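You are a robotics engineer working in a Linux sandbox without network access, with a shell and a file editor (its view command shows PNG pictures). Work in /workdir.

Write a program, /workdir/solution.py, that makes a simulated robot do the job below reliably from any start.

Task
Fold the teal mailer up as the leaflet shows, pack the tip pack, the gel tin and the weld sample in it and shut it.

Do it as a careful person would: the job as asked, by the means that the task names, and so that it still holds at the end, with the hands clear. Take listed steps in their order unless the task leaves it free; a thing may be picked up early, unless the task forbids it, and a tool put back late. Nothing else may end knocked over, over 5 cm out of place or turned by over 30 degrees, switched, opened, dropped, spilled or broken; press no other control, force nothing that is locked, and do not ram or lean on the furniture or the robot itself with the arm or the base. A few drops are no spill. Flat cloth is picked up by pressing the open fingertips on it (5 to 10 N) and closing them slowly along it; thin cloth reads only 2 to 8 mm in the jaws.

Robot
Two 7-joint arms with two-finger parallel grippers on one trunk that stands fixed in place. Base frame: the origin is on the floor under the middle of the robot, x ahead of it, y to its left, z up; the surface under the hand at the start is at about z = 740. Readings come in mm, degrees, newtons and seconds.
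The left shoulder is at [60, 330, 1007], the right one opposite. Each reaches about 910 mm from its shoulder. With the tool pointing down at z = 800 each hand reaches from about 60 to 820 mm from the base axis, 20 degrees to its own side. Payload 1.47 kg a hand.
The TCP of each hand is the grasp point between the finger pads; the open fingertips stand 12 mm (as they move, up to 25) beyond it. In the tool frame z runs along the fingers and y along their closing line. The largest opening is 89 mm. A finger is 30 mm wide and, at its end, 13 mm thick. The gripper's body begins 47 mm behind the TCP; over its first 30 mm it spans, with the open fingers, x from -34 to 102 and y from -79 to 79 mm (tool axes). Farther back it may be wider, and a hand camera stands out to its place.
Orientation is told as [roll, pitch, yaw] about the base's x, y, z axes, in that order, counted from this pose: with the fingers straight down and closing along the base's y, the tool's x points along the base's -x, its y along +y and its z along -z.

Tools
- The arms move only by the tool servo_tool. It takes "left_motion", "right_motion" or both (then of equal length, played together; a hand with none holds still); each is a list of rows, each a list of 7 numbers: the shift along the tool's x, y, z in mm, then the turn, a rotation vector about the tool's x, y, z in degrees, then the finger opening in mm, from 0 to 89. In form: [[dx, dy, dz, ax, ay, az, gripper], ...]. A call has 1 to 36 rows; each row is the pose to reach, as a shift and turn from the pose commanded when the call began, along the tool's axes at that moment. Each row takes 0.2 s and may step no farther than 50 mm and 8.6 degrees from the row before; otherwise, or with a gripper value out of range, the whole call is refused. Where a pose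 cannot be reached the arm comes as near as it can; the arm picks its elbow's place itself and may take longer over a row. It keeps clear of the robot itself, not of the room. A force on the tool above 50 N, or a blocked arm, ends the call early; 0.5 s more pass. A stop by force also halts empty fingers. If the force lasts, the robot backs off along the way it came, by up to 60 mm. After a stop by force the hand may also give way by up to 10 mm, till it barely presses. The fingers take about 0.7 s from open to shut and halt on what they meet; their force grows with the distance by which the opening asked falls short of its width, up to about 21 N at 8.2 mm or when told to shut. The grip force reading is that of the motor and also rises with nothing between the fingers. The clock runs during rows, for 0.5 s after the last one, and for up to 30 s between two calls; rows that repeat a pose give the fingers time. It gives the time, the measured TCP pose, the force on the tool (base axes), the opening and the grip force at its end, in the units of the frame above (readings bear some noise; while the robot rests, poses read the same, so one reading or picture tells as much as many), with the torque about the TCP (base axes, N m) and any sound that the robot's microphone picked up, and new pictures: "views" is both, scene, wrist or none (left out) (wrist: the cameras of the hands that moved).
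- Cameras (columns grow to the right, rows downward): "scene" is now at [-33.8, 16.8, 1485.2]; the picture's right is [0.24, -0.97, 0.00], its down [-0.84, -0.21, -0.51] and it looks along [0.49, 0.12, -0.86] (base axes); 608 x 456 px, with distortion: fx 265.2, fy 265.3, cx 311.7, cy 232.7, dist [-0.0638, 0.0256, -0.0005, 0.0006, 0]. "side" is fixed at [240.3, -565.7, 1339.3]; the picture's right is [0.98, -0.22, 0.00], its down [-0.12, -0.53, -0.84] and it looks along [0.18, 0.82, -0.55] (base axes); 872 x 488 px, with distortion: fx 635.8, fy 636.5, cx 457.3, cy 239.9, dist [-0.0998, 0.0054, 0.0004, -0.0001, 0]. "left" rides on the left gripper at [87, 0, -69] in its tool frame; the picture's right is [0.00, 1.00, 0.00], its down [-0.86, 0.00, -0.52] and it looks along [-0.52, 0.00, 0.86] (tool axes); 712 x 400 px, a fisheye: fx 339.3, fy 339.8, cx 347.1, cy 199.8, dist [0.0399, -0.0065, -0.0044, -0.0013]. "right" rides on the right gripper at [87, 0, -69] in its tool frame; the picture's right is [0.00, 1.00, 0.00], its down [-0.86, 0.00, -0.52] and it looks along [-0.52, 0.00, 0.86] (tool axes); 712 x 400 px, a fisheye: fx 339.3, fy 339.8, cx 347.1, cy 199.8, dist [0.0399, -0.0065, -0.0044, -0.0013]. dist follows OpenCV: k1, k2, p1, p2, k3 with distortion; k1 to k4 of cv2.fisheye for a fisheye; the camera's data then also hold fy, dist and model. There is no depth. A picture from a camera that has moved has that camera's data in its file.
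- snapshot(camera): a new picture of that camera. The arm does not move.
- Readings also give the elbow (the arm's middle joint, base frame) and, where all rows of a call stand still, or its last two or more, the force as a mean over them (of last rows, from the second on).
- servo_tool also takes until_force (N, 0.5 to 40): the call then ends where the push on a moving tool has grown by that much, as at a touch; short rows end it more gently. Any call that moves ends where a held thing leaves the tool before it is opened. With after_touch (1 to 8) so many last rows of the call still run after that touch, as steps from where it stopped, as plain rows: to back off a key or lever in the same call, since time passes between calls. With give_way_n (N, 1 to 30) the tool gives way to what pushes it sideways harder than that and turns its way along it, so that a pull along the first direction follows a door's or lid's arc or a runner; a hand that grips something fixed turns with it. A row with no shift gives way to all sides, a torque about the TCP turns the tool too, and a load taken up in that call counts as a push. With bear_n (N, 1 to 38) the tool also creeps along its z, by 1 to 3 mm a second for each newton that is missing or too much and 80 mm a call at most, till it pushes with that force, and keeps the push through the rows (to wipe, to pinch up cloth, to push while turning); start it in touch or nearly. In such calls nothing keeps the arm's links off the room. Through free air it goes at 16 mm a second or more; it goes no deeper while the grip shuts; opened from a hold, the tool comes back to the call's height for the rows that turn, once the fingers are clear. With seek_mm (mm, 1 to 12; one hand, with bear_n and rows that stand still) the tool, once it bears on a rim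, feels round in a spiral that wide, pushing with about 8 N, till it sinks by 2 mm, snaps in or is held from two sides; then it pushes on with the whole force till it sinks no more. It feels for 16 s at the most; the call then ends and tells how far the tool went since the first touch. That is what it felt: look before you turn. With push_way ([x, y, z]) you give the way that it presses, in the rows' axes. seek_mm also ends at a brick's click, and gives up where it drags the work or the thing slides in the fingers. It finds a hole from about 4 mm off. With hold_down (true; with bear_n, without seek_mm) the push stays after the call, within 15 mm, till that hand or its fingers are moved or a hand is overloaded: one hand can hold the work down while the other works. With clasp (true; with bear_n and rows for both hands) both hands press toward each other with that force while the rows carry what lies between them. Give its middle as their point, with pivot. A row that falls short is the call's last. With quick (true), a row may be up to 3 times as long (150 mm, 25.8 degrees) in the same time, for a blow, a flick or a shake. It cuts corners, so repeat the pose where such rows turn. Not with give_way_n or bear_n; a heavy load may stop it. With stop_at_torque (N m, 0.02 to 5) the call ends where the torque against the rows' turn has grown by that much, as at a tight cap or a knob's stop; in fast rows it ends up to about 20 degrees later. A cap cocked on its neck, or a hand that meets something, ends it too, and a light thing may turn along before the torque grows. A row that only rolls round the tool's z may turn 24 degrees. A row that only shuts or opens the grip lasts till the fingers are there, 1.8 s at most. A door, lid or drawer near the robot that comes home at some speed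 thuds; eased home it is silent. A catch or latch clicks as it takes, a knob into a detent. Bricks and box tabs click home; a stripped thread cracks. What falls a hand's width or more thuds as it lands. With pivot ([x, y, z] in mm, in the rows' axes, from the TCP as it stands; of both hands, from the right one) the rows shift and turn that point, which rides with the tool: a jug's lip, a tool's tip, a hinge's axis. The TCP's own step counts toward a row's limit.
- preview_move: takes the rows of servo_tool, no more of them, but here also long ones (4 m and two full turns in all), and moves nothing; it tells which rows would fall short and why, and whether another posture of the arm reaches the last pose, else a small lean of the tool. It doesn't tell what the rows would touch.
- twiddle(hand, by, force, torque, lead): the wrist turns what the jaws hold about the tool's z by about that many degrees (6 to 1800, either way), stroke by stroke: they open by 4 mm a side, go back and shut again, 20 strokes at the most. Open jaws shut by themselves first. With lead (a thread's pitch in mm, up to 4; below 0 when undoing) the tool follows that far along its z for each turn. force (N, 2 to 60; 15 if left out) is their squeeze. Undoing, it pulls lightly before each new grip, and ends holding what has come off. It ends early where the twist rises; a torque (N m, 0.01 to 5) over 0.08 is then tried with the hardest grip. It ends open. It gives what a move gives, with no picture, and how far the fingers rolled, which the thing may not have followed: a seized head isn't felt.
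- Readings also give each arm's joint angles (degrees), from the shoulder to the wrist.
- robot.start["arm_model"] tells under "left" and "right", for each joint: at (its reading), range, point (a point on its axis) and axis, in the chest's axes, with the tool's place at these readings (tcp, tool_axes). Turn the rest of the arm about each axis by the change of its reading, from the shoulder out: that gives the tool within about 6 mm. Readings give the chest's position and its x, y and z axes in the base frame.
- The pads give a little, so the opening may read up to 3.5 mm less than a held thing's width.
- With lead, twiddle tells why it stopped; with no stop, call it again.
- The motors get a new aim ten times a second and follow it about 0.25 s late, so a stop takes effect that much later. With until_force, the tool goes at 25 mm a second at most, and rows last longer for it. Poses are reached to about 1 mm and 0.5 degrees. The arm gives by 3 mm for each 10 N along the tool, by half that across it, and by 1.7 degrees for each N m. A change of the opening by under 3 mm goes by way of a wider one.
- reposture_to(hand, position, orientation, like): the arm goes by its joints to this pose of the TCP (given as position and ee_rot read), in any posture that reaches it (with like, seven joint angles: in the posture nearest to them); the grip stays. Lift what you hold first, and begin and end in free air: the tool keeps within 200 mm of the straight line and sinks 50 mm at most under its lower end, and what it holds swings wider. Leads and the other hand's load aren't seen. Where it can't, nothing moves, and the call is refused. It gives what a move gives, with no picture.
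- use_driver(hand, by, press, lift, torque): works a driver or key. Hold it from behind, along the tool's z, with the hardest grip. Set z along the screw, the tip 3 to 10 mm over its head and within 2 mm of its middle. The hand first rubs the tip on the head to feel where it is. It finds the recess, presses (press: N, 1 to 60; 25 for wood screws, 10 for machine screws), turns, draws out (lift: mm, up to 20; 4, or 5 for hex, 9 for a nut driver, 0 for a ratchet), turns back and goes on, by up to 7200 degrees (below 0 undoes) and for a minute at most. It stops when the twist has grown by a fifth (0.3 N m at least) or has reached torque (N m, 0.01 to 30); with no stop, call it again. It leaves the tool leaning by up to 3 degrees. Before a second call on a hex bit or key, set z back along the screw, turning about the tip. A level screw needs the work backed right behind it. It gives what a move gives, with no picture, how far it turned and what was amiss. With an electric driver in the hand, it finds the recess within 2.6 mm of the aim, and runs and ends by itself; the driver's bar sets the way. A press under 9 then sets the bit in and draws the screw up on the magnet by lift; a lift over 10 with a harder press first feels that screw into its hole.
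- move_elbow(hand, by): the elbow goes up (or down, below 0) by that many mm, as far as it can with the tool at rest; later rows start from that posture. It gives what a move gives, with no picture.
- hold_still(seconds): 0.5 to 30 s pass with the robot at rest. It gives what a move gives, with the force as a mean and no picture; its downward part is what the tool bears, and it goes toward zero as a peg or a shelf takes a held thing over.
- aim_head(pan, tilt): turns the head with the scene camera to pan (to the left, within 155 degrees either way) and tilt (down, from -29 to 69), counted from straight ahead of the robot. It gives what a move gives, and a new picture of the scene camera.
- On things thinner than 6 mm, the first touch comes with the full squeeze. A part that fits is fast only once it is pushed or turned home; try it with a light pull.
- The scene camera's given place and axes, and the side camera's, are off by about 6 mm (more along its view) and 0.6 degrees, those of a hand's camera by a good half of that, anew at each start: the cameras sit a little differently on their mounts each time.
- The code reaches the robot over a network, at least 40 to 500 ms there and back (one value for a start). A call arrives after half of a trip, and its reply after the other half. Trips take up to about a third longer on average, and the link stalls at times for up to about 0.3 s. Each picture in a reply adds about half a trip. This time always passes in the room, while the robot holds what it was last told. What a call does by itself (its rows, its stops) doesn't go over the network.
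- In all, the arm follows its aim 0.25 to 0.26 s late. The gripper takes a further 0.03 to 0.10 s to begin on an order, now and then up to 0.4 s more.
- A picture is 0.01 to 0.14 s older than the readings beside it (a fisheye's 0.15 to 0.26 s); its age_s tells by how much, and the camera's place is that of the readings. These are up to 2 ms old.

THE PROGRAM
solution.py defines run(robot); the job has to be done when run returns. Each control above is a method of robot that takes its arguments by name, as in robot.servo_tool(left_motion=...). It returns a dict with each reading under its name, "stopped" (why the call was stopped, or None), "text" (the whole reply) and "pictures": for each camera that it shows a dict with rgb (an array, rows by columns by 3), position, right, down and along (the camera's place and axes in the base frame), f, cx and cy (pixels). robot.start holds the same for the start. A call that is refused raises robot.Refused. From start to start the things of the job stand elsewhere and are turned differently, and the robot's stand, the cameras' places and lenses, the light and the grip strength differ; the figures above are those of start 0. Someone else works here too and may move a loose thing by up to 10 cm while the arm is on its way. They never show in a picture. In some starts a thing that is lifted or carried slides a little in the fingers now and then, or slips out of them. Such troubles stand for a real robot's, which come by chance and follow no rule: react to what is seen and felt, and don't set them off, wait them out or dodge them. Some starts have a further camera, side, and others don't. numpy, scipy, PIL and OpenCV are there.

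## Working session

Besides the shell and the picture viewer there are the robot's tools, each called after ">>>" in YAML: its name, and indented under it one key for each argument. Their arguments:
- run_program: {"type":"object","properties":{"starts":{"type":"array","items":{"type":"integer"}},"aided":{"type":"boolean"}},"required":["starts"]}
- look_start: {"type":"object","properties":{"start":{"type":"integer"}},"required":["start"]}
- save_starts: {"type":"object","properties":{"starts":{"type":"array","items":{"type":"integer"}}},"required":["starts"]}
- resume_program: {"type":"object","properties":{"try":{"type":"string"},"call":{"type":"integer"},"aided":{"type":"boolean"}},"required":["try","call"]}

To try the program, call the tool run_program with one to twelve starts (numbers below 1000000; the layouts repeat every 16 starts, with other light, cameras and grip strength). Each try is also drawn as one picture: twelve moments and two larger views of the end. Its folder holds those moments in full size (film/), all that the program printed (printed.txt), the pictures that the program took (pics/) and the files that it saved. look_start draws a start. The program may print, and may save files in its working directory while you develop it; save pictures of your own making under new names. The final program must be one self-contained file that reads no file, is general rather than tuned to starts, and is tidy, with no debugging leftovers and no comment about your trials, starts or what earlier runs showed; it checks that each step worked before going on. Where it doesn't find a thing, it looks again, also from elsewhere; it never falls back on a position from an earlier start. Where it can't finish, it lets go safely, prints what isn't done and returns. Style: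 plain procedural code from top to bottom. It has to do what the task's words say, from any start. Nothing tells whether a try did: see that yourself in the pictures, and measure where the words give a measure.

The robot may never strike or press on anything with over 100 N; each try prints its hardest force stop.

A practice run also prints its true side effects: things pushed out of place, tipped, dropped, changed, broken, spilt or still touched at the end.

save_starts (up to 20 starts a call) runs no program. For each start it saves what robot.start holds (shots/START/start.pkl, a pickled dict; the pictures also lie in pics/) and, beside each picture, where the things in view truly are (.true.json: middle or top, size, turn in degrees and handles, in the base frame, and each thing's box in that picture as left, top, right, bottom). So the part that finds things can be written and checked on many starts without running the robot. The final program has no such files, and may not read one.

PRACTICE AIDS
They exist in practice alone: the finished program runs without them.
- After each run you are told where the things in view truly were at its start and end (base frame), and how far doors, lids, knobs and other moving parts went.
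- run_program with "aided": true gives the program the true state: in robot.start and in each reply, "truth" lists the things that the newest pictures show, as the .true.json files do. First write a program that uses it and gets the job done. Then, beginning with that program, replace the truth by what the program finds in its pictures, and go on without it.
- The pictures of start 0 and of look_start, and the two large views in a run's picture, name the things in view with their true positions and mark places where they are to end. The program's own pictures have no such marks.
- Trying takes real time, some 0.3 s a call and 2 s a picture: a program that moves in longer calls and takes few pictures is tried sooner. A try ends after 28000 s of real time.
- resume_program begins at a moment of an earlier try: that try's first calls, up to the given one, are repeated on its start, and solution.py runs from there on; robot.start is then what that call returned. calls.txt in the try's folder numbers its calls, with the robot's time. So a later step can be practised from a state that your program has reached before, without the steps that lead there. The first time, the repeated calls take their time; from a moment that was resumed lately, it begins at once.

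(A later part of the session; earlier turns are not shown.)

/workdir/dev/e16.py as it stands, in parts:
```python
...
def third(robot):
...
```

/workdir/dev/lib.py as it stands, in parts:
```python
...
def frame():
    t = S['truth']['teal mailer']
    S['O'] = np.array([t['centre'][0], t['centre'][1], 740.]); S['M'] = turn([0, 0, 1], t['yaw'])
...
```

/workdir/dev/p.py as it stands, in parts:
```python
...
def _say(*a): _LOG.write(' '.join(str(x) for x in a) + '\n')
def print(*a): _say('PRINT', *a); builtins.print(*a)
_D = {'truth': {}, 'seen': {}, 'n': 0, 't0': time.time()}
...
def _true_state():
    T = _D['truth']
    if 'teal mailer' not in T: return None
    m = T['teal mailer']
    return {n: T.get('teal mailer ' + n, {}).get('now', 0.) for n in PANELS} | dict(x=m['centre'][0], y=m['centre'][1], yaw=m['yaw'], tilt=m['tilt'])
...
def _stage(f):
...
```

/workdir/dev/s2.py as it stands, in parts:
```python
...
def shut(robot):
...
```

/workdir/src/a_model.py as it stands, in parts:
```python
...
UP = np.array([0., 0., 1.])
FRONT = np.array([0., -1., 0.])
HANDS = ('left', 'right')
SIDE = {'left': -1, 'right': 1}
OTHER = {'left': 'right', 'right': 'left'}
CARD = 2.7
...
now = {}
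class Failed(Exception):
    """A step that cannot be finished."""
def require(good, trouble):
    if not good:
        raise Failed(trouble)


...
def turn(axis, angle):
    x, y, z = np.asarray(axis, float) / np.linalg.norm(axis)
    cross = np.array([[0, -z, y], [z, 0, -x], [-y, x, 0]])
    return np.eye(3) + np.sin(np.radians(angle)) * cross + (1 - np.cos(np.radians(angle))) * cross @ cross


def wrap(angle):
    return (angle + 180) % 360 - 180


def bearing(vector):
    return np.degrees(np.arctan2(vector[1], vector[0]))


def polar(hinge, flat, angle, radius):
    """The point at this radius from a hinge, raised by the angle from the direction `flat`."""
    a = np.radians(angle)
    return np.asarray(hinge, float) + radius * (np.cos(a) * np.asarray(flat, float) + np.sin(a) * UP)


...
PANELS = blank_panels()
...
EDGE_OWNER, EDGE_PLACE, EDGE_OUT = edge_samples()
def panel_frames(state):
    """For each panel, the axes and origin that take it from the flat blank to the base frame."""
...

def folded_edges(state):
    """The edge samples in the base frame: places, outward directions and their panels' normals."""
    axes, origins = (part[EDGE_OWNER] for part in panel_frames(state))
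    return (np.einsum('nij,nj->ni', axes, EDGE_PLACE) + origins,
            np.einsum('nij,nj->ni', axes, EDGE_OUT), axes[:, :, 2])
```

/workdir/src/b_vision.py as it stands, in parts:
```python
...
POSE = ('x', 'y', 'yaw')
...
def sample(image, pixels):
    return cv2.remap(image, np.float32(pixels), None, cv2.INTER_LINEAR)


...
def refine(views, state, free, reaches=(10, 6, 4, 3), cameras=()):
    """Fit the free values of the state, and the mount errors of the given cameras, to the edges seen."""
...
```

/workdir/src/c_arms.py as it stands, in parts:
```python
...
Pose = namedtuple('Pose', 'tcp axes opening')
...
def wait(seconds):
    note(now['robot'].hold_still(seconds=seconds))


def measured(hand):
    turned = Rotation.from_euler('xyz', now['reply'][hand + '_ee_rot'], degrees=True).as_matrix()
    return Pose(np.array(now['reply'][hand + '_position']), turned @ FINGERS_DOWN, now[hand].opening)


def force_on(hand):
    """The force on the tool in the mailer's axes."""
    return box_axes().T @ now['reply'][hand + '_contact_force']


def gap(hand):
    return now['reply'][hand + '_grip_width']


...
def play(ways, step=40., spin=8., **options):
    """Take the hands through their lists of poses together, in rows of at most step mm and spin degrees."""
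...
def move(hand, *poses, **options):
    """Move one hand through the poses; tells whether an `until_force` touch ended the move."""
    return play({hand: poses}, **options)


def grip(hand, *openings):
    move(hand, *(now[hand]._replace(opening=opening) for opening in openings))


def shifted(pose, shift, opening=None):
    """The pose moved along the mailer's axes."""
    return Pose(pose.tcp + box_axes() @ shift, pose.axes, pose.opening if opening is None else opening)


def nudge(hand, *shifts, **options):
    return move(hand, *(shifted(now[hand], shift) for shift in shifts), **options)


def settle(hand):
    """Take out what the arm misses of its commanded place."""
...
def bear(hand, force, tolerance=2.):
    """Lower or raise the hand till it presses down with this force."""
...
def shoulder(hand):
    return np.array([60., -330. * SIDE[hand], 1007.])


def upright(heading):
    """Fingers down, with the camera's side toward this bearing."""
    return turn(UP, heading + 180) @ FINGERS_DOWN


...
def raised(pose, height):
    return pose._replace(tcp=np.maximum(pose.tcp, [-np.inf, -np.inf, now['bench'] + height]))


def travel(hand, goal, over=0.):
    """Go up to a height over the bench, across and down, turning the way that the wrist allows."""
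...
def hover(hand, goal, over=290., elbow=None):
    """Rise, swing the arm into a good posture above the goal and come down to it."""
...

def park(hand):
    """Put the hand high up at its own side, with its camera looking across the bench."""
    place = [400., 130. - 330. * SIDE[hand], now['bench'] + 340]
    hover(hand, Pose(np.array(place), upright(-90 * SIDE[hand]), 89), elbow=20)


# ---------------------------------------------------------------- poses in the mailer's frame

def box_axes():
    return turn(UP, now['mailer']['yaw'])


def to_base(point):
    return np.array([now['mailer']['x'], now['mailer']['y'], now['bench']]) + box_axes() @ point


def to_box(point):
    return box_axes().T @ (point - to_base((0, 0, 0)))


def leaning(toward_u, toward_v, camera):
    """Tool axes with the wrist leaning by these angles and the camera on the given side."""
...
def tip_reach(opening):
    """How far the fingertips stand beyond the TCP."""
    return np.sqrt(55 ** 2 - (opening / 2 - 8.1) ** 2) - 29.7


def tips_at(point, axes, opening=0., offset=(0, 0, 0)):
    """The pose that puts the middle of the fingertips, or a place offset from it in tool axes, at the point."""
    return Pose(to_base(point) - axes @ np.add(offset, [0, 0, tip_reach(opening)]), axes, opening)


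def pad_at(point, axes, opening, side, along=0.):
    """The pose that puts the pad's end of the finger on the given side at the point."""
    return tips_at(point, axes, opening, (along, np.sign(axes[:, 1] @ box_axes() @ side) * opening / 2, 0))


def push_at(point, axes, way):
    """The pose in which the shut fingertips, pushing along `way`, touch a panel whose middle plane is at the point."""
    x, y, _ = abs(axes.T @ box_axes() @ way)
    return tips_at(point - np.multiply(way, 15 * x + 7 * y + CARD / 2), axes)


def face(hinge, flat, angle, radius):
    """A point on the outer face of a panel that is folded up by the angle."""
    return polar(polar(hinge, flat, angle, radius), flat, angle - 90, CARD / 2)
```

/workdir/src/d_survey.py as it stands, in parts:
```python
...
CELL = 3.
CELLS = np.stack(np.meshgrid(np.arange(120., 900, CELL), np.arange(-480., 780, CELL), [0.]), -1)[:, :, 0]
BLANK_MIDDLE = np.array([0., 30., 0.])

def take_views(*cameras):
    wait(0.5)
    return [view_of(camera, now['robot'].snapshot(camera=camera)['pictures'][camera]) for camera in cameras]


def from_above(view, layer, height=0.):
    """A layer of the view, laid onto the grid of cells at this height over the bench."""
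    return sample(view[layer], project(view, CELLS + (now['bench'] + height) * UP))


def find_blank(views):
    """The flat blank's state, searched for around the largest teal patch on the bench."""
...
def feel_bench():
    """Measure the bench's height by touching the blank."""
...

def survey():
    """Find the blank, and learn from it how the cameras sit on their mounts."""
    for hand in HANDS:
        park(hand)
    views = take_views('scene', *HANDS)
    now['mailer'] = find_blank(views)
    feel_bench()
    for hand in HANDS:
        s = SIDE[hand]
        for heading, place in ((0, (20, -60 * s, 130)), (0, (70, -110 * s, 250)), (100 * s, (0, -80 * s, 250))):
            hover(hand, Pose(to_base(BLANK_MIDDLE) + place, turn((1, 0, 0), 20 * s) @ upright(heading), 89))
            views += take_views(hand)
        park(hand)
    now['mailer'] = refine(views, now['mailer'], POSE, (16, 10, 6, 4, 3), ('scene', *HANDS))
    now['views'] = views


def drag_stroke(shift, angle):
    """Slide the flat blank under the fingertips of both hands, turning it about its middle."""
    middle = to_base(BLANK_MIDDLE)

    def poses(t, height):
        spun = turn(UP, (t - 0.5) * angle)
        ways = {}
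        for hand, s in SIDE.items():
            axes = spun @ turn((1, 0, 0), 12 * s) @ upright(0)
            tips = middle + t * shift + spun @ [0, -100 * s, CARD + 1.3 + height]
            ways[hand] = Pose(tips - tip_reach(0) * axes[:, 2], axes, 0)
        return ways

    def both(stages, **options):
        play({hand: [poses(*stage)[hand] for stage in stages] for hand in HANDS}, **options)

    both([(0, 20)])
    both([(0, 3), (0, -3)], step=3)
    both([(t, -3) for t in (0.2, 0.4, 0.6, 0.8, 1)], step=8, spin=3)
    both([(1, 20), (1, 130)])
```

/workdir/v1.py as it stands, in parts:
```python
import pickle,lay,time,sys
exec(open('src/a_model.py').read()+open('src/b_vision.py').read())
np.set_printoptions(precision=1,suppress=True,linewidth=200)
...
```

View /workdir/tmp/a.png

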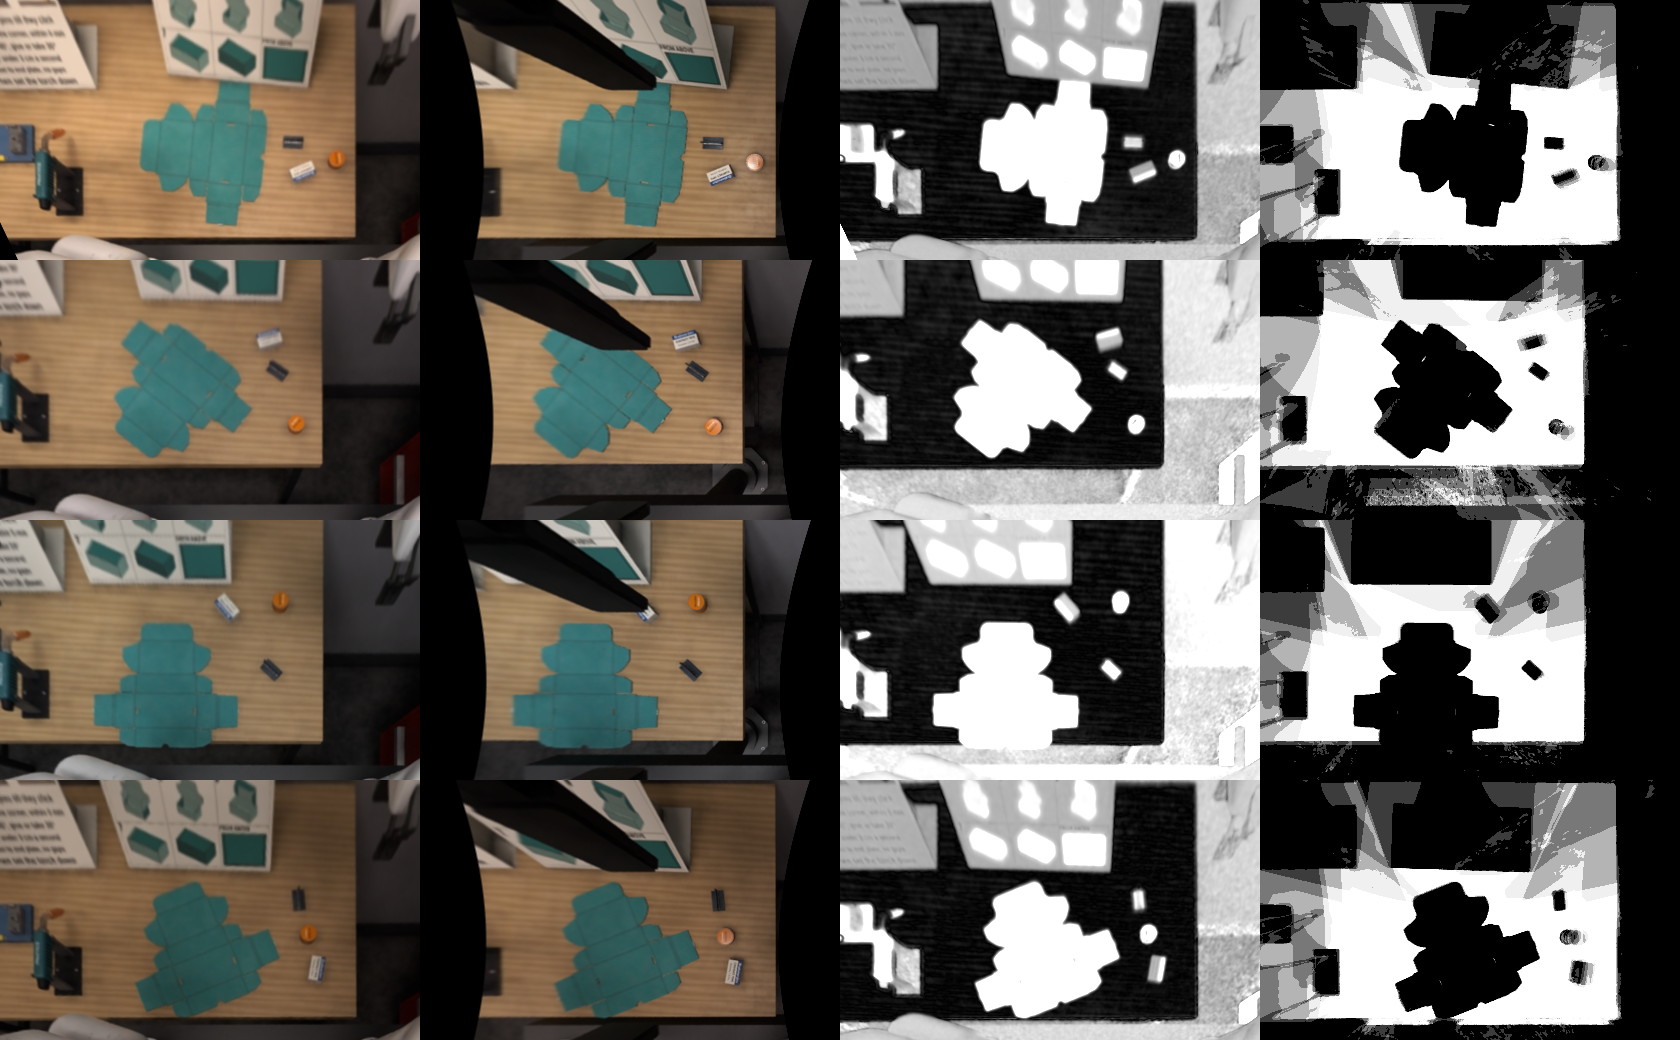

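```bash
cd /workdir && python3 - <<'EOF'
s=open('src/a_model.py').read()
s=s.replace('''def folded_edges(state):''','''def on_panel(name, u, v):
    """Where a place of the flat blank now is, in the mailer's frame."""
    axes, origin = (part[list(PANELS).index(name)] for part in panel_frames(now['mailer']))
    return to_box(origin + axes @ [u, v, 0])


def folded_edges(state):''')
open('src/a_model.py','w').write(s)
s=open('src/b_vision.py').read()
s=s.rstrip()+'''


def look(*folds):
    """Update the mailer's pose, and measure the given folds, with both hands' cameras."""
    now['mailer'] = refine(take_views(*HANDS), now['mailer'], POSE + folds)


'''
open('src/b_vision.py','w').write(s)
s=open('src/d_survey.py').read()
s=s[:s.index('def survey():')]+'''def survey():
    """Find the blank, and learn from it how the cameras sit on their mounts."""
    park(*HANDS)
    views = take_views('scene', *HANDS)
    now['mailer'] = find_blank(views)
    feel_bench()
    for hand, s in SIDE.items():
        for heading, place in ((0, (20, -60 * s, 130)), (0, (70, -110 * s, 250)), (100 * s, (0, -80 * s, 250))):
            hover(hand, Pose(to_base(BLANK_MIDDLE) + place, turn((1, 0, 0), 20 * s) @ upright(heading), 89))
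            views += take_views(hand)
        park(hand)
    now['mailer'] = refine(views, now['mailer'], POSE, (16, 10, 6, 4, 3), ('scene', *HANDS))


def unlike_wood(view, height=0.):
    """For each cell, how far its colour is from the bench's: 0 for bare wood, about 1 for grey."""
    rgb = from_above(view, 'smooth', height) + 6
    colour = np.log(rgb[..., [0, 2]] / rgb[..., [1]])
    wood = np.median(colour[MID_BENCH & (from_above(view, 'teal', height) < -0.3)], 0)
    return np.linalg.norm(colour - wood, axis=-1) / np.linalg.norm(wood)


def choose_work_place():
    """The blank's pose that suits both arms and leaves room around it on the bench."""
    view = take_views('scene')[0]
    free = cv2.medianBlur(np.uint8((unlike_wood(view) < 0.4) | (from_above(view, 'teal') > 0.3)), 7)
    room = CELL * (cv2.distanceTransform(free, cv2.DIST_L2, 5) - cv2.distanceTransform(1 - free, cv2.DIST_L2, 5))
    needed = np.vstack([EDGE_PLACE, [(u, v, 0) for u in (-270, -240, 240) for v in (-40, 0, 40)]])

    def cost(place):
        points = needed @ turn(UP, place['yaw']).T + [place['x'], place['y'], 0]
        clearance = sample(room, ((points - CELLS[0, 0]) / CELL)[None, :, :2]).min()
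        return 5 * max(0, 22 - clearance) + np.hypot(place['x'] - 375, place['y'] - 255)

    return min(({'x': x, 'y': y, 'yaw': bearing([x, y, 0] - shoulder('left')) - 92}
                for x in np.arange(350., 460, 5) for y in np.arange(180., 300, 5)), key=cost)


def drag_pose(hand, shift, angle, height):
    spun = turn(UP, angle)
    axes = spun @ turn((1, 0, 0), 12 * SIDE[hand]) @ upright(0)
    tips = to_base(BLANK_MIDDLE) + shift + spun @ [0, -100 * SIDE[hand], CARD + 1.3 + height]
    return Pose(tips - tip_reach(0) * axes[:, 2], axes, 0)


def drag(shift, angle):
    """Slide and turn the flat blank under the fingertips of both hands; it lags them by about a third."""
    def both(stages, **options):
        return play({hand: [drag_pose(hand, shift * (1.4 * t - 0.2), angle * 1.6 * (t - 0.5), height)
                            for t, height in stages] for hand in HANDS}, **options)

    both([(0, 40)])
    both([(0, 3)], step=10)
    both([(0, -3)], step=3)
    both([(t, -3) for t in (0.2, 0.4, 0.6, 0.8, 1)], step=5, spin=3, until_force=20)
    play({hand: [shifted(now[hand], 20 * UP), shifted(now[hand], 150 * UP)] for hand in HANDS})
    x, y, _ = to_base(BLANK_MIDDLE) + shift - turn(UP, angle) @ box_axes() @ BLANK_MIDDLE
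    now['mailer'].update(x=x, y=y, yaw=wrap(now['mailer']['yaw'] + angle))


def place_blank():
    """Drag the blank to the work place. It is brought near before it is turned far."""
    park(*HANDS)
    goal = choose_work_place()
    middle = [goal['x'], goal['y'], now['bench']] + turn(UP, goal['yaw']) @ BLANK_MIDDLE
    for hand in HANDS:
        hover(hand, drag_pose(hand, 0, 0, 150))
    for _ in range(20):
        look()
        shift, angle = middle - to_base(BLANK_MIDDLE), wrap(goal['yaw'] - now['mailer']['yaw'])
        distance = np.linalg.norm(shift)
        if distance < 9 and abs(angle) < 3:
            return
        drag(shift * min(1, 60 / distance), np.clip(angle, -28, 28) if distance < 60 else 0)
    raise Failed('the blank does not follow the fingers')


'''
s=s.replace("BLANK_MIDDLE = np","MID_BENCH = (abs(CELLS[..., 0] - 450) < 200) & (abs(CELLS[..., 1] - 100) < 380)\nBLANK_MIDDLE = np")
open('src/d_survey.py','w').write(s)
s=open('src/c_arms.py').read()
a=s.index('def park(hand)'); b=s.index('# ---------------------------------------------------------------- poses in')
s=s[:a]+'''def park(*hands):
    """Put the hands high up at their own sides, with their cameras looking across the bench."""
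    for hand in hands:
        place = np.array([400., 130. - 330. * SIDE[hand], now['bench'] + 340])
        if np.linalg.norm(now[hand].tcp - place) > 5:
            hover(hand, Pose(place, upright(-90 * SIDE[hand]), 89), elbow=20)


'''+s[b:]
open('src/c_arms.py','w').write(s)
EOF
cat > src/e_fold.py <<'EOF'
# ---------------------------------------------------------------- holding the mailer

def outward(hand):
    return np.array([SIDE[hand], 0., 0.])


def facing(hand):
    """A camera side toward the front that the hand's wrist can take."""
    return (-0.36, -1, 0) if hand == 'left' else FRONT


def stands(fold, least, most=180):
    require(least <= now['mailer'][fold] <= most, f"the {fold} stands at {now['mailer'][fold]:.0f} degrees")


def press_on(hand, u, v, axes, opening=0., force=22.):
    """Hold the card down with the fingertips."""
    low = min((axes @ [x, y, 0])[2] for x in (-13, 13) for y in (-opening / 2 - 6, opening / 2 + 6))
    touch = tips_at((u, v, CARD - low), axes, opening)
    move(hand, shifted(touch, 100 * UP), shifted(touch, 70 * UP))
    require(not move(hand, shifted(touch, 6 * UP), step=5, until_force=6), 'something is under the holding hand')
    move(hand, shifted(touch, -3 * UP), step=3)
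    bear(hand, force, 3)


def flap_holder(hand):
    """Where and how the hand holds its own side flap down."""
    return 132 * SIDE[hand], -8, leaning(22 * SIDE[hand], 0, outward(hand)), 50


def base_holder(hand):
    """Where and how the hand holds the base down between the walls."""
    return 54 * SIDE[hand], -10, leaning(12 * SIDE[hand], 0, facing(hand)), 0


def hover_to_hold(hand, u, v, axes, opening, height=150, **options):
    hover(hand, tips_at((u, v, height), axes, opening), **options)


def lift_off(hand, height=150):
    opening = now[hand].opening + 8 * (now[hand].opening > 0)
    move(hand, now[hand]._replace(opening=opening), shifted(now[hand], height * UP, opening))


def wall_pinch(hand, lean, height, opening):
    return tips_at((89.7 * SIDE[hand], -29, height), leaning(0, lean, FRONT), opening)


def pinch_wall(hand, lean):
    """Hold the box by its finished side wall."""
    move(hand, wall_pinch(hand, lean, 85, 30))
    require(not move(hand, wall_pinch(hand, lean, 35, 30), step=5, until_force=6), 'a finger met the side wall')
    move(hand, wall_pinch(hand, lean, 35, 15), wall_pinch(hand, lean, 35, 0))
    grip(hand, 0)
    require(6 < gap(hand) < 15, f'the {hand} wall is not in the fingers')
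    bear(hand, 5)


def leave_wall(hand):
    grip(hand, 15, 30, 30)
    nudge(hand, 45 * UP, (100 * SIDE[hand], -20, 100))


def catch_edge(hand, edge, away, axes, opening, force):
    """Set the outer finger on the bench beside a free edge and press its pad on that edge.

    Returns the place that the pad is commanded to.
    """
    move(hand, pad_at(edge + 8 * away + 50 * UP, axes, opening, away))
    require(not move(hand, pad_at(edge + 8 * away + 4 * UP, axes, opening, away), step=5, until_force=6),
            'something lies beside the edge')
    settle(hand)
    nudge(hand, -4 * UP, step=2)
    bear(hand, 3, 1.2)
    for inward in (8, 3, 2, 2, 2, 2, 2, 2):
        nudge(hand, -inward * away, step=2)
        if force_on(hand) @ away > force:
            break
    return to_box(now[hand].tcp - pad_at((0, 0, 0), axes, opening, away).tcp + to_base((0, 0, 0)))


# ---------------------------------------------------------------- front wall, back wall and ears

def raise_front():
    """Tip the base up about the back crease to get hold of the front wall, then lay the base down again."""
    camera, back_hinge = (-1, 0, 0), np.array([45, 51.5, 0])
    axes, holder = leaning(0, 6, camera), (45, 80, leaning(-30, 15, -FRONT), 0)
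    hover('right', pad_at((45, -118, 130), axes, 50, FRONT))
    hover_to_hold('left', *holder, elbow=35)
    look()
    press_on('left', *holder, 20)
    pad = catch_edge('right', back_hinge + 161 * FRONT, FRONT, axes, 50, 7)
    radius = (pad - back_hinge) @ FRONT
    move('right', *(pad_at(polar(pad - radius * FRONT, FRONT, angle, radius), axes, 50, FRONT) for angle in range(2, 51, 2)))
    nudge('right', (0, -30, 10))

    axes, back_hinge = leaning(0, 0, camera), back_hinge + [0, 1.5, 0]
    move('right', *(pad_at((45, -119, z), axes, 89, FRONT) for z in (120, 18)))
    move('right', *(pad_at(polar(back_hinge, FRONT, angle, 158) - 22 * UP, axes, 89, FRONT) for angle in range(15, 55, 3)))
    crease = polar(back_hinge, FRONT, 48, 103)
    move('right', tips_at(crease + [0, -1, 12], axes, 60), *(tips_at(crease + 6 * UP, axes, g) for g in (20, 0, 0, 0)), step=8)
    require(1.2 < gap('right') < 7, 'the front wall is not in the fingers')
    nudge('left', 120 * UP, (-80, 0, 160))
    move('right', tips_at((45, -51.5, 5), axes), step=10)
    grip('right', 15, 50, 50)
    nudge('right', (0, -10, 70), (0, -40, 130))
    now['mailer'].update({'front wall': 52, 'back wall': 20})
    look('front wall', 'back wall')
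    stands('front wall', 30)


def fold_front():
    """Push the front wall far past upright, so that it springs back to upright."""
    hinge, axes = (45, -51.5, CARD / 2), leaning(0, -20, (-1, 0, 0))
    holder = (45, 36, leaning(-30, 20, -FRONT), 0)
    hover('right', tips_at((45, -125, 120), axes))
    hover_to_hold('left', *holder, elbow=35)
    look()
    press_on('left', *holder)

    def push(angle):
        return tips_at(face(hinge, FRONT, angle, 46) + 9 * FRONT, axes)

    first = now['mailer']['front wall'] - 3
    move('right', tips_at((45, -119, 70), axes), shifted(push(first), 28 * FRONT - 6 * UP))
    move('right', *(push(angle) for angle in np.linspace(first, 156, 12)))
    wait(3)
    move('right', *(push(angle) for angle in range(150, 59, -10)))
    nudge('right', (0, -20, 100))
    lift_off('left')
    now['mailer']['front wall'] = 84
    look('front wall', 'back wall')
    stands('front wall', 74)


def fold_back():
    """Raise the lid with the back wall, then slide down and push the wall far past upright."""
    hinge, flat = (30, 51.5, CARD / 2), -FRONT

    def push(place, angle):
        axes = leaning(-10, np.interp(angle, [30, 90], [0, 25]), (-1, 0, 0))
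        return tips_at(np.maximum(place + 9 * flat, [-np.inf, -np.inf, 4]), axes)

    def under_edge(angle):
        return push(polar(hinge, flat, angle, 205) - UP * (25 * np.sin(np.radians(angle)) + max(0, 60 - angle) / 4), angle)

    def on_face(*places):
        return [push(face(hinge, flat, angle, radius), angle + 30 * (radius < 100)) for angle, radius in places]

    first = min(now['mailer']['back wall'], 60)
    hover_to_hold('right', *flap_holder('right'), elbow=10)
    hover('left', raised(shifted(under_edge(first), 20 * flat), 250))
    look()
    press_on('right', *flap_holder('right'))
    move('left', raised(shifted(under_edge(first), 20 * flat), 200), shifted(under_edge(first), 20 * flat))
    move('left', *(under_edge(angle) for angle in np.linspace(first, 65, 10)))
    move('left', *on_face(*((angle, np.interp(angle, [70, 100], [178, 160])) for angle in range(70, 131, 5))))
    move('left', *on_face((120, 160), (110, 160), (105, 160)))
    move('left', *on_face((103, 85)), step=20)
    move('left', *on_face(*((angle, 85) for angle in range(105, 141, 5)), (141, 70), (143, 55), (148, 50), (150, 50)))
    wait(3)
    move('left', *on_face((140, 50), (130, 50), *((angle, 55) for angle in range(120, 79, -10)), (70, 65)))
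    nudge('left', (0, 40, 200))
    lift_off('right')
    now['mailer']['back wall'] = 86
    look('back wall', 'lid')
    stands('back wall', 76)


def push_ear(hand, end, first, last, height, axes_at):
    """Sweep an ear inward about its upright crease. `end` is -1 at the front and 1 at the back."""
    s = SIDE[hand]

    def push(angle):
        cos, sin = np.cos(np.radians(angle)), np.sin(np.radians(angle))
        radius = np.interp(angle, [40, 85, 95, 125], [42, 31, 31, 40])
        return push_at((s * (90 + radius * cos), end * (52.5 - radius * sin), height), axes_at(angle), (-s * sin, -end * cos, 0))

    travel(hand, shifted(push(first), (20 * s, 0, 30)), 100)
    move(hand, *(push(angle) for angle in np.linspace(first, last, int(last - first) // 10 + 1)))
    wait(2)
    move(hand, *(push(angle) for angle in np.linspace(last, min(last, 95), 6)))
    nudge(hand, (25 * s, 0, 0), (60 * s, -10, 60), (60 * s, -10, 100))


def fold_ears(hand):
    """Turn both ears of the hand's side inward while the other hand holds the base."""
    s, mailer = SIDE[hand], now['mailer']
    back, front = f'{hand} back ear', f'{hand} front ear'
    under_wing, behind = leaning(38 * s, 0, outward(hand)), leaning(25 * s, -21, facing(hand))
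    hover_to_hold(OTHER[hand], *base_holder(OTHER[hand]), 170)
    hover(hand, tips_at((165 * s, 70, 100), under_wing), elbow=10)
    look(back, front)
    press_on(OTHER[hand], *base_holder(OTHER[hand]))
    if now['mailer'][back] < 25:
        push_ear(hand, 1, -30, 80, 22, lambda angle: under_wing)
        now['mailer'][back] = 42
    hover(hand, tips_at((170 * s, 0, 120), behind), elbow=35 if hand == 'right' else 0)
    look(back)
    if now['mailer'][back] < 76:
        push_ear(hand, 1, min(now['mailer'][back] - 25, 30), 148, 18, lambda angle: behind)
    if now['mailer'][front] < 76:
        push_ear(hand, -1, min(now['mailer'][front] - 22, 30), 148, 16,
                 lambda angle: leaning(s * np.interp(angle, [20, 90], [30, 15]), 0, facing(hand)))
    lift_off(OTHER[hand], 170)
    now['mailer'].update({back: 85, front: 85})
    look(back, front, 'front wall', 'back wall')
    stands(back, 72)
    stands(front, 72)


def square_walls():
    """Push the front and back walls upright again, so that the ears lie low for the side walls."""
    front, back = leaning(-15, 0, facing('left')), leaning(-10, 0, facing('left'))
    hover_to_hold('right', *flap_holder('right'), elbow=10)
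    hover('left', push_at((-60, -75, 130), front, -FRONT))
    look()
    press_on('right', *flap_holder('right'))
    move('left', push_at((-60, -75, 90), front, -FRONT), push_at((-60, -72, 42), front, -FRONT))
    move('left', push_at((-60, -47, 42), front, -FRONT), step=8)
    wait(2)
    move('left', push_at((-60, -70, 42), front, -FRONT), step=8)
    behind = on_panel('lid', 0, 260)[1] + 30
    move('left', shifted(now['left'], 100 * UP),
         *(push_at((-40, v, z), back, FRONT) for v, z in ((-60, 250), (behind, 250), (behind, 195))))
    move('left', push_at((-40, 33, 195), back, FRONT), step=15)
    wait(2)
    move('left', push_at((-40, 95, 195), back, FRONT), step=15)
    move('left', push_at((-40, 95, 260), back, FRONT), push_at((-170, 0, 260), back, FRONT))
    lift_off('right')
    look('front wall', 'back wall', 'lid')
    stands('front wall', 77)
    stands('back wall', 80)


# ---------------------------------------------------------------- side walls

def outer_pad(hand, u, z, lean, opening):
    return pad_at((u * SIDE[hand], -10, z), leaning(lean * SIDE[hand], 0, FRONT), opening, outward(hand))


def inner_pad(hand, u, z, lean, opening):
    return pad_at((u * SIDE[hand], -10, z), leaning(lean * SIDE[hand], 0, FRONT), opening, -outward(hand))


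def raise_side(hand):
    """Curl the side flap's end off the bench, get hold of it and stand the outer wall up."""
    away = outward(hand)

    def on_arc(hinge, angle, radius):
        u, _, z = polar(hinge, (1, 0, 0), angle, radius)
        return u, z

    pad = catch_edge(hand, 215 * away + [0, -10, 0], away, leaning(6 * SIDE[hand], 0, FRONT), 40, 4.5)
    hinge, radius = (153.2, 0, pad[2]), abs(pad[0]) - 153.2
    move(hand, *(outer_pad(hand, *on_arc(hinge, angle, radius), 6 + angle / 6, 40) for angle in range(3, 67, 3)))
    wait(2)
    move(hand, *(outer_pad(hand, *on_arc(hinge, angle, radius + slack), lean, 40)
                 for angle, slack, lean in ((62, 8, 17), (45, 14, 18), (25, 14, 20))), outer_pad(hand, 222, 8, 20, 40), step=10)
    move(hand, *(outer_pad(hand, u, z, 20, 40) for u, z in ((203, 8), (192, 20), (182, 31), (172, 37), (166, 39))), step=8)
    move(hand, *(outer_pad(hand, 166, 39, 20, opening) for opening in (30, 20, 10, 0, 0, 0)))
    require(1.2 < gap(hand) < 7, f'the {hand} flap is not in the fingers')

    def holding(angle):
        lean = np.interp(angle, [10, 90], [20, 5])
        return outer_pad(hand, *on_arc(polar((94.6, 0, CARD / 2), (1, 0, 0), angle, 58), 90 - lean, 33), lean, 0)

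    move(hand, *(holding(angle) for angle in range(10, 96, 5)))
    wait(2)
    move(hand, *(holding(angle) for angle in range(90, 54, -5)))
    grip(hand, 16, 16)
    nudge(hand, 13 * away + 50 * UP, 55 * away + 50 * UP)
    now['mailer'].update({f'{hand} outer wall': 54, f'{hand} wall top': 13, f'{hand} inner wall': 3})


def lock_side(hand):
    """Bend the inner wall over the ears and press it down till its tab clicks."""
    axes = leaning(0, 0, FRONT)
    move(hand, *(inner_pad(hand, *place) for place in (
        (190, 125, 15, 10), (185, 76, 15, 10), (150, 74, 20, 30), (125, 78, 20, 40), (101, 80, 20, 50))), step=15)
    move(hand, *(inner_pad(hand, u, z, 20, 55) for u, z in ((85, 77), (75, 70), (68, 62), (55, 62))), step=4)
    move(hand, *(outer_pad(hand, *place) for place in (
        (97, 45, 20, 47), (97, 39, 12, 43), (97, 35, 3, 38), (98, 30, -7, 31))), step=5, spin=3)
    move(hand, *(outer_pad(hand, 96.5, 29, -8, opening) for opening in (25, 19, 13, 7, 7)))
    move(hand, *[tips_at((90 * SIDE[hand], -10, 30), axes, 4)] * 2, spin=3)
    require(6 < gap(hand) < 16, f'the {hand} wall is not doubled in the fingers')
    for _ in range(3):
        if force_on(hand)[2] < 18:
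            nudge(hand, -4 * UP, step=2)
    grip(hand, 25, 25)
    move(hand, tips_at((90 * SIDE[hand], -10, 75), axes, 25), *[outer_pad(hand, 90, 75, 6, 0)] * 3)
    move(hand, outer_pad(hand, 90, 63, 6, 0), step=5)
    bear(hand, 12)
    move(hand, outer_pad(hand, 90, 90, 6, 0), outer_pad(hand, 130, 140, 6, 60))
    now['mailer'].update({f'{hand} outer wall': 90, f'{hand} wall top': 80, f'{hand} inner wall': 100})


def fold_side(hand):
    """Fold one side wall. The other hand holds its own flap, or its wall once that is done."""
    other, folds = OTHER[hand], [f'{hand} {name}' for name in ('outer wall', 'wall top', 'inner wall')]
    by_wall = now['mailer'][f'{other} outer wall'] > 80
    if by_wall:
        hover(other, wall_pinch(other, 0, 130, 30))
    else:
        hover_to_hold(other, *flap_holder(other), elbow=10)
    hover(hand, outer_pad(hand, 210, 140, 6, 40))
    look()
    if by_wall:
        pinch_wall(other, 0)
    else:
        press_on(other, *flap_holder(other))
    look()
    if now['mailer'][folds[0]] < 35:
        raise_side(hand)
        look(*folds)
        stands(folds[0], 35)
    clicks = now['clicks']
    lock_side(hand)
    if by_wall:
        leave_wall(other)
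    else:
        lift_off(other)
    look(*folds)
    require(now['clicks'] > clicks, f'the tab of the {hand} wall did not click')


EOF
cat > src/f_pack.py <<'EOF'
# ---------------------------------------------------------------- packing

Item = namedtuple('Item', 'length width height held grasp_height place')
ITEMS = {'tip pack': Item(70, 40, 17, 40, 3, -44),
         'gel tin': Item(47, 47, 18, 47, 3, 43),
         'weld sample': Item(60, 36, 19, 4, 7, -2)}


def find_item(name, views):
    pass


def grasp_pose(name, found, height, opening):
    """The right hand over the item, closing across its width."""
    item, middle = ITEMS[name], np.array([*found[:2], now['bench']])
    arm = bearing(middle - shoulder('right'))
    heading = arm + 90 if item.length == item.width else arm - 20 + (found[2] - arm + 20) % 180
    return Pose(middle + UP * (tip_reach(item.held) + item.grasp_height + height), upright(heading), opening)


def holds(name):
    require(abs(gap('right') - ITEMS[name].held + 1) < 3.5, f'the {name} is not in the fingers')


def pick(name):
    opening = ITEMS[name].held + 26
    park('right')
    found = find_item(name, take_views('scene', 'right'))
    hover('right', grasp_pose(name, found, 110, opening))
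    for _ in range(4):
        before, found = found, find_item(name, take_views('right'))
        travel('right', grasp_pose(name, found, 70, opening))
        if np.hypot(*(found - before)[:2]) < 3:
            break
    move('right', grasp_pose(name, found, 30, opening))
    require(not move('right', grasp_pose(name, found, 0, opening), step=5, until_force=6), f'a finger met the {name}')
    grip('right', ITEMS[name].held, 0, 0)
    holds(name)
    move('right', grasp_pose(name, found, 85, 0), step=20)
    holds(name)


def pack(name):
    """Lay an item on the base. The hand comes in from the right, in front of the lid's wing."""
    item = ITEMS[name]
    lean = -12 * np.sign(item.place) * (abs(item.place) > 20)

    def over_place(height):
        pose = tips_at((item.place, -1, CARD + item.grasp_height + height), leaning(lean, -4, FRONT), item.held)
        return pose._replace(opening=0)

    park('left')
    pick(name)
    travel('right', tips_at((250, -10, 90), leaning(0, 0, FRONT)))
    holds(name)
    look()
    travel('right', over_place(85))
    look()
    holds(name)
    move('right', over_place(2 + 0.4 * abs(lean)), step=5, until_force=5)
    grip('right', item.held + 7, item.held + 7)
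    move('right', now['right']._replace(tcp=now['right'].tcp - 95 * now['right'].axes[:, 2]), step=20)
    move('right', tips_at((0, -20, 130), leaning(0, -10, FRONT), 89))
    look()
    move('right', tips_at((250, -20, 130), leaning(0, -10, FRONT), 89))


# ---------------------------------------------------------------- shutting

def fold_wing(hand):
    """Sweep a wing of the standing lid round to the front and pinch it against the lid."""
    s, other, wing = SIDE[hand], OTHER[hand], f'{hand} lid wing'
    axes = leaning(45 * s, 0, outward(hand))

    def pad(u, v, opening=58):
        """The front pad at v from the lid."""
        return pad_at((s * u, on_panel('lid', 0, 158)[1] + 1 + v, 108), axes, opening, FRONT, -15)

    def push(angle):
        cos, sin = np.cos(np.radians(angle)), np.sin(np.radians(angle))
        radius, thickness = np.interp(angle, [60, 100], [42, 40]), np.interp(angle, [0, 45, 89, 91], [13, 7, 7, 0])
        return pad(82 + radius * cos + 1.4 * sin, thickness - radius * sin + 1.4 * cos)

    hover(other, shifted(wall_pinch(other, -12, 130, 30), 70 * outward(other) + 15 * FRONT))
    hover(hand, pad(175, 22), 220, 10)
    look('back wall', 'lid', wing)
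    pinch_wall(other, -12)
    look('back wall', 'lid')
    move(hand, pad(175, 22), pad(124, 20))
    move(hand, *(push(angle) for angle in range(10, 121, 10)))
    move(hand, pad(54, -30, 45), pad(52, -22, 28), pad(52, -14, 16), pad(52, -12, 14), pad(52, -12, 14))
    wait(2)
    move(hand, pad(52, -22, 30), pad(56, -34, 50), pad(70, -44, 62), pad(95, -44, 62), pad(170, -44, 62), step=20)
    leave_wall(other)
    now['mailer'][wing] = 94
    look(wing, 'back wall', 'lid')
    stands(wing, 86)


LID_HINGE = np.array([0, 53.5, 59.3])


def on_lid(u, slope, short=0.):
    """A point of the lid, `short` from the tuck flap's crease, with the lid open by `slope`."""
    return polar(LID_HINGE, FRONT, slope, 99.6 - short) + [u, 0, 0]


def back_stop(v, height=30):
    """The left hand's open fingers as a stop behind the back wall, their front at v."""
    axes = leaning(-20, 35, -FRONT)
    front = min((box_axes().T @ axes @ [x, y, 0])[1] for x in (-15, 15) for y in (-48, 48))
    return tips_at((-15, v - front, height), axes, 89)


def crease_tuck():
    """Take the tuck flap at its corner and bend it to the front."""
    slope = 180 - now['mailer']['back wall'] - now['mailer']['lid'] - 2

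    def holding(bend, opening=0, back=0):
        axes = turn(box_axes()[:, 0], 90 - slope + bend) @ leaning(45, 0, (-1, 0, 0))
        pose = tips_at(polar(on_lid(42, slope), FRONT, slope - bend, 29), axes, opening)
        return pose._replace(tcp=pose.tcp - back * axes[:, 2])

    first = now['mailer']['tuck flap']
    hover('right', holding(first, 40, 80))
    move('right', holding(first, 40), step=15)
    move('right', *(holding(first, opening) for opening in (15, 0, 0, 0)))
    require(1.2 < gap('right') < 7, 'the tuck flap is not in the fingers')
    move('right', *(holding(bend) for bend in np.linspace(first, 90, 19)))
    wait(2)
    move('right', *(holding(bend) for bend in (80, 70, 60, 52)), holding(52, 15), holding(52, 30), holding(52, 30), holding(52, 30, 80))
    now['mailer']['tuck flap'] = 50


def rolled(roll):
    return turn(box_axes()[:, 0], roll) @ leaning(15, 0, (-1, 0, 0))


def astride(slope, bend, roll, clear=CARD / 2):
    """The front finger on the tuck flap and the rear one on the lid, so that both angles are held."""
    front = face(on_lid(15, slope), FRONT, slope - bend, np.interp(slope, [15, 60, 80], [21, 27, 31]))
    front = polar(front, FRONT, slope - bend + 90, clear + CARD / 2)
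    across, normal = polar(0, -FRONT, roll, 1), polar(0, FRONT, slope + 90, 1)
    if slope - bend > roll - 5:
        opening = (on_lid(15, slope) - front) @ across + 5
    else:
        opening = ((LID_HINGE - front) @ normal + CARD / 2) / (across @ normal)
    return tips_at(front + across * opening / 2, rolled(roll), opening, (-15, 0, 0))


def rear_finger(slope, short, roll, opening):
    return pad_at(polar(on_lid(15, slope, short), FRONT, slope + 90, CARD / 2), rolled(roll), opening, -FRONT, -15)


def shut_lid():
    """Crease the tuck flap, steer it in behind the front wall and press the lid down."""
    hover('right', tips_at((170, -20, 200), leaning(25, 0, FRONT), 89))
    hover('left', shifted(back_stop(95, 90), (-120, 0, 0)), 220, 10)
    look('back wall', 'lid', 'tuck flap')
    move('left', back_stop(95, 90), back_stop(70))
    move('left', back_stop(55), step=8)
    look('back wall', 'lid', 'tuck flap')
    if now['mailer']['tuck flap'] < 42:
        crease_tuck()
    hover('right', shifted(astride(89, 50, -5, 10), 60 * UP))
    look('back wall', 'lid', 'tuck flap')
    stands('tuck flap', 35)
    move('right', astride(89, 50, -5, 10), step=15)
    move('right', *(astride(*stage) for stage in (
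        (89, 55, -5), (86, 70, -5), (83, 82, -8), (80, 92, -10), (74, 100, -10), (66, 105, -7),
        (57, 108, -2), (46, 109, 5), (35, 109, 11), (25, 108, 16), (15, 106, 21))), step=8)
    move('right', *(rear_finger(*stage) for stage in (
        (14, 32, 15, 38), (13, 32, 7, 48), (12, 31, 0, 58), (11, 30, 0, 70), (6, 25, 0, 70), (2, 25, 0, 70))), step=4)
    bear('right', 8)
    wait(2)
    nudge('right', 20 * UP, step=5)
    nudge('right', 120 * UP)
    nudge('left', (-10, 25, 20), (-100, 40, 120))
    now['mailer'].update({'back wall': 90, 'lid': 90, 'tuck flap': 88})
    look('lid')
    stands('lid', 84)


EOF
cat > src/g_run.py <<'EOF'
# ---------------------------------------------------------------- the job

def let_go():
    """Open the fingers a little and draw both hands up and away from the mailer."""
    for hand in HANDS:
        now[hand] = measured(hand)
        if now[hand].tcp[2] < now['bench'] + 280:
            grip(hand, *[min(89, gap(hand) + 12)] * 2)
            move(hand, now[hand]._replace(tcp=now[hand].tcp - 70 * now[hand].axes[:, 2]), step=15)
    park(*HANDS)


def achieve(step, *arguments):
    step(*arguments)


def run(robot):
    now.update(robot=robot, reply=robot.start, clicks=0, bench=740., arms=robot.start['arm_model'],
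               mailer=dict.fromkeys(POSE, 0.), mount={camera: np.zeros(6) for camera in ('scene', *HANDS)})
    for hand in HANDS:
        now[hand] = Pose(None, None, min(89., gap(hand)))
        now[hand] = measured(hand)
    try:
        achieve(survey)
        achieve(place_blank)
        achieve(raise_front)
        achieve(fold_front)
        achieve(fold_back)
        achieve(fold_ears, 'right')
        achieve(fold_ears, 'left')
        achieve(square_walls)
        achieve(fold_side, 'left')
        achieve(fold_side, 'right')
        for name in ITEMS:
            achieve(pack, name)
        achieve(fold_wing, 'right')
        achieve(fold_wing, 'left')
        achieve(shut_lid)
        print('The mailer is folded, packed and shut.')
    except Failed as trouble:
        print(f'Not done: {trouble}.')
        return
    let_go()
EOF
cat >> dev/p.py <<'EOF'
_achieve = achieve
def achieve(step, *a):
    def f(*a): _achieve(step, *a)
    f.__name__ = step.__name__; _stage(f)(*a)
_choose = choose_work_place
def choose_work_place():
    g = _choose(); _say('GOAL', {k: round(float(v)) for k, v in g.items()}); return g
EOF
cat > dev/aid.py <<'EOF'
def look(*folds):
    _D['args'] = folds; take_views(*HANDS); t = _true_state()
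    now['mailer'].update({k: float(t[k]) for k in POSE + folds})
def find_item(name, views):
    t = _D['truth'][name]; return np.array([*t['centre'][:2], t['yaw']], float)
EOF
./mk p.py aid.py && wc solution.py
```

```text
 1244  7117 55834 solution.py
```

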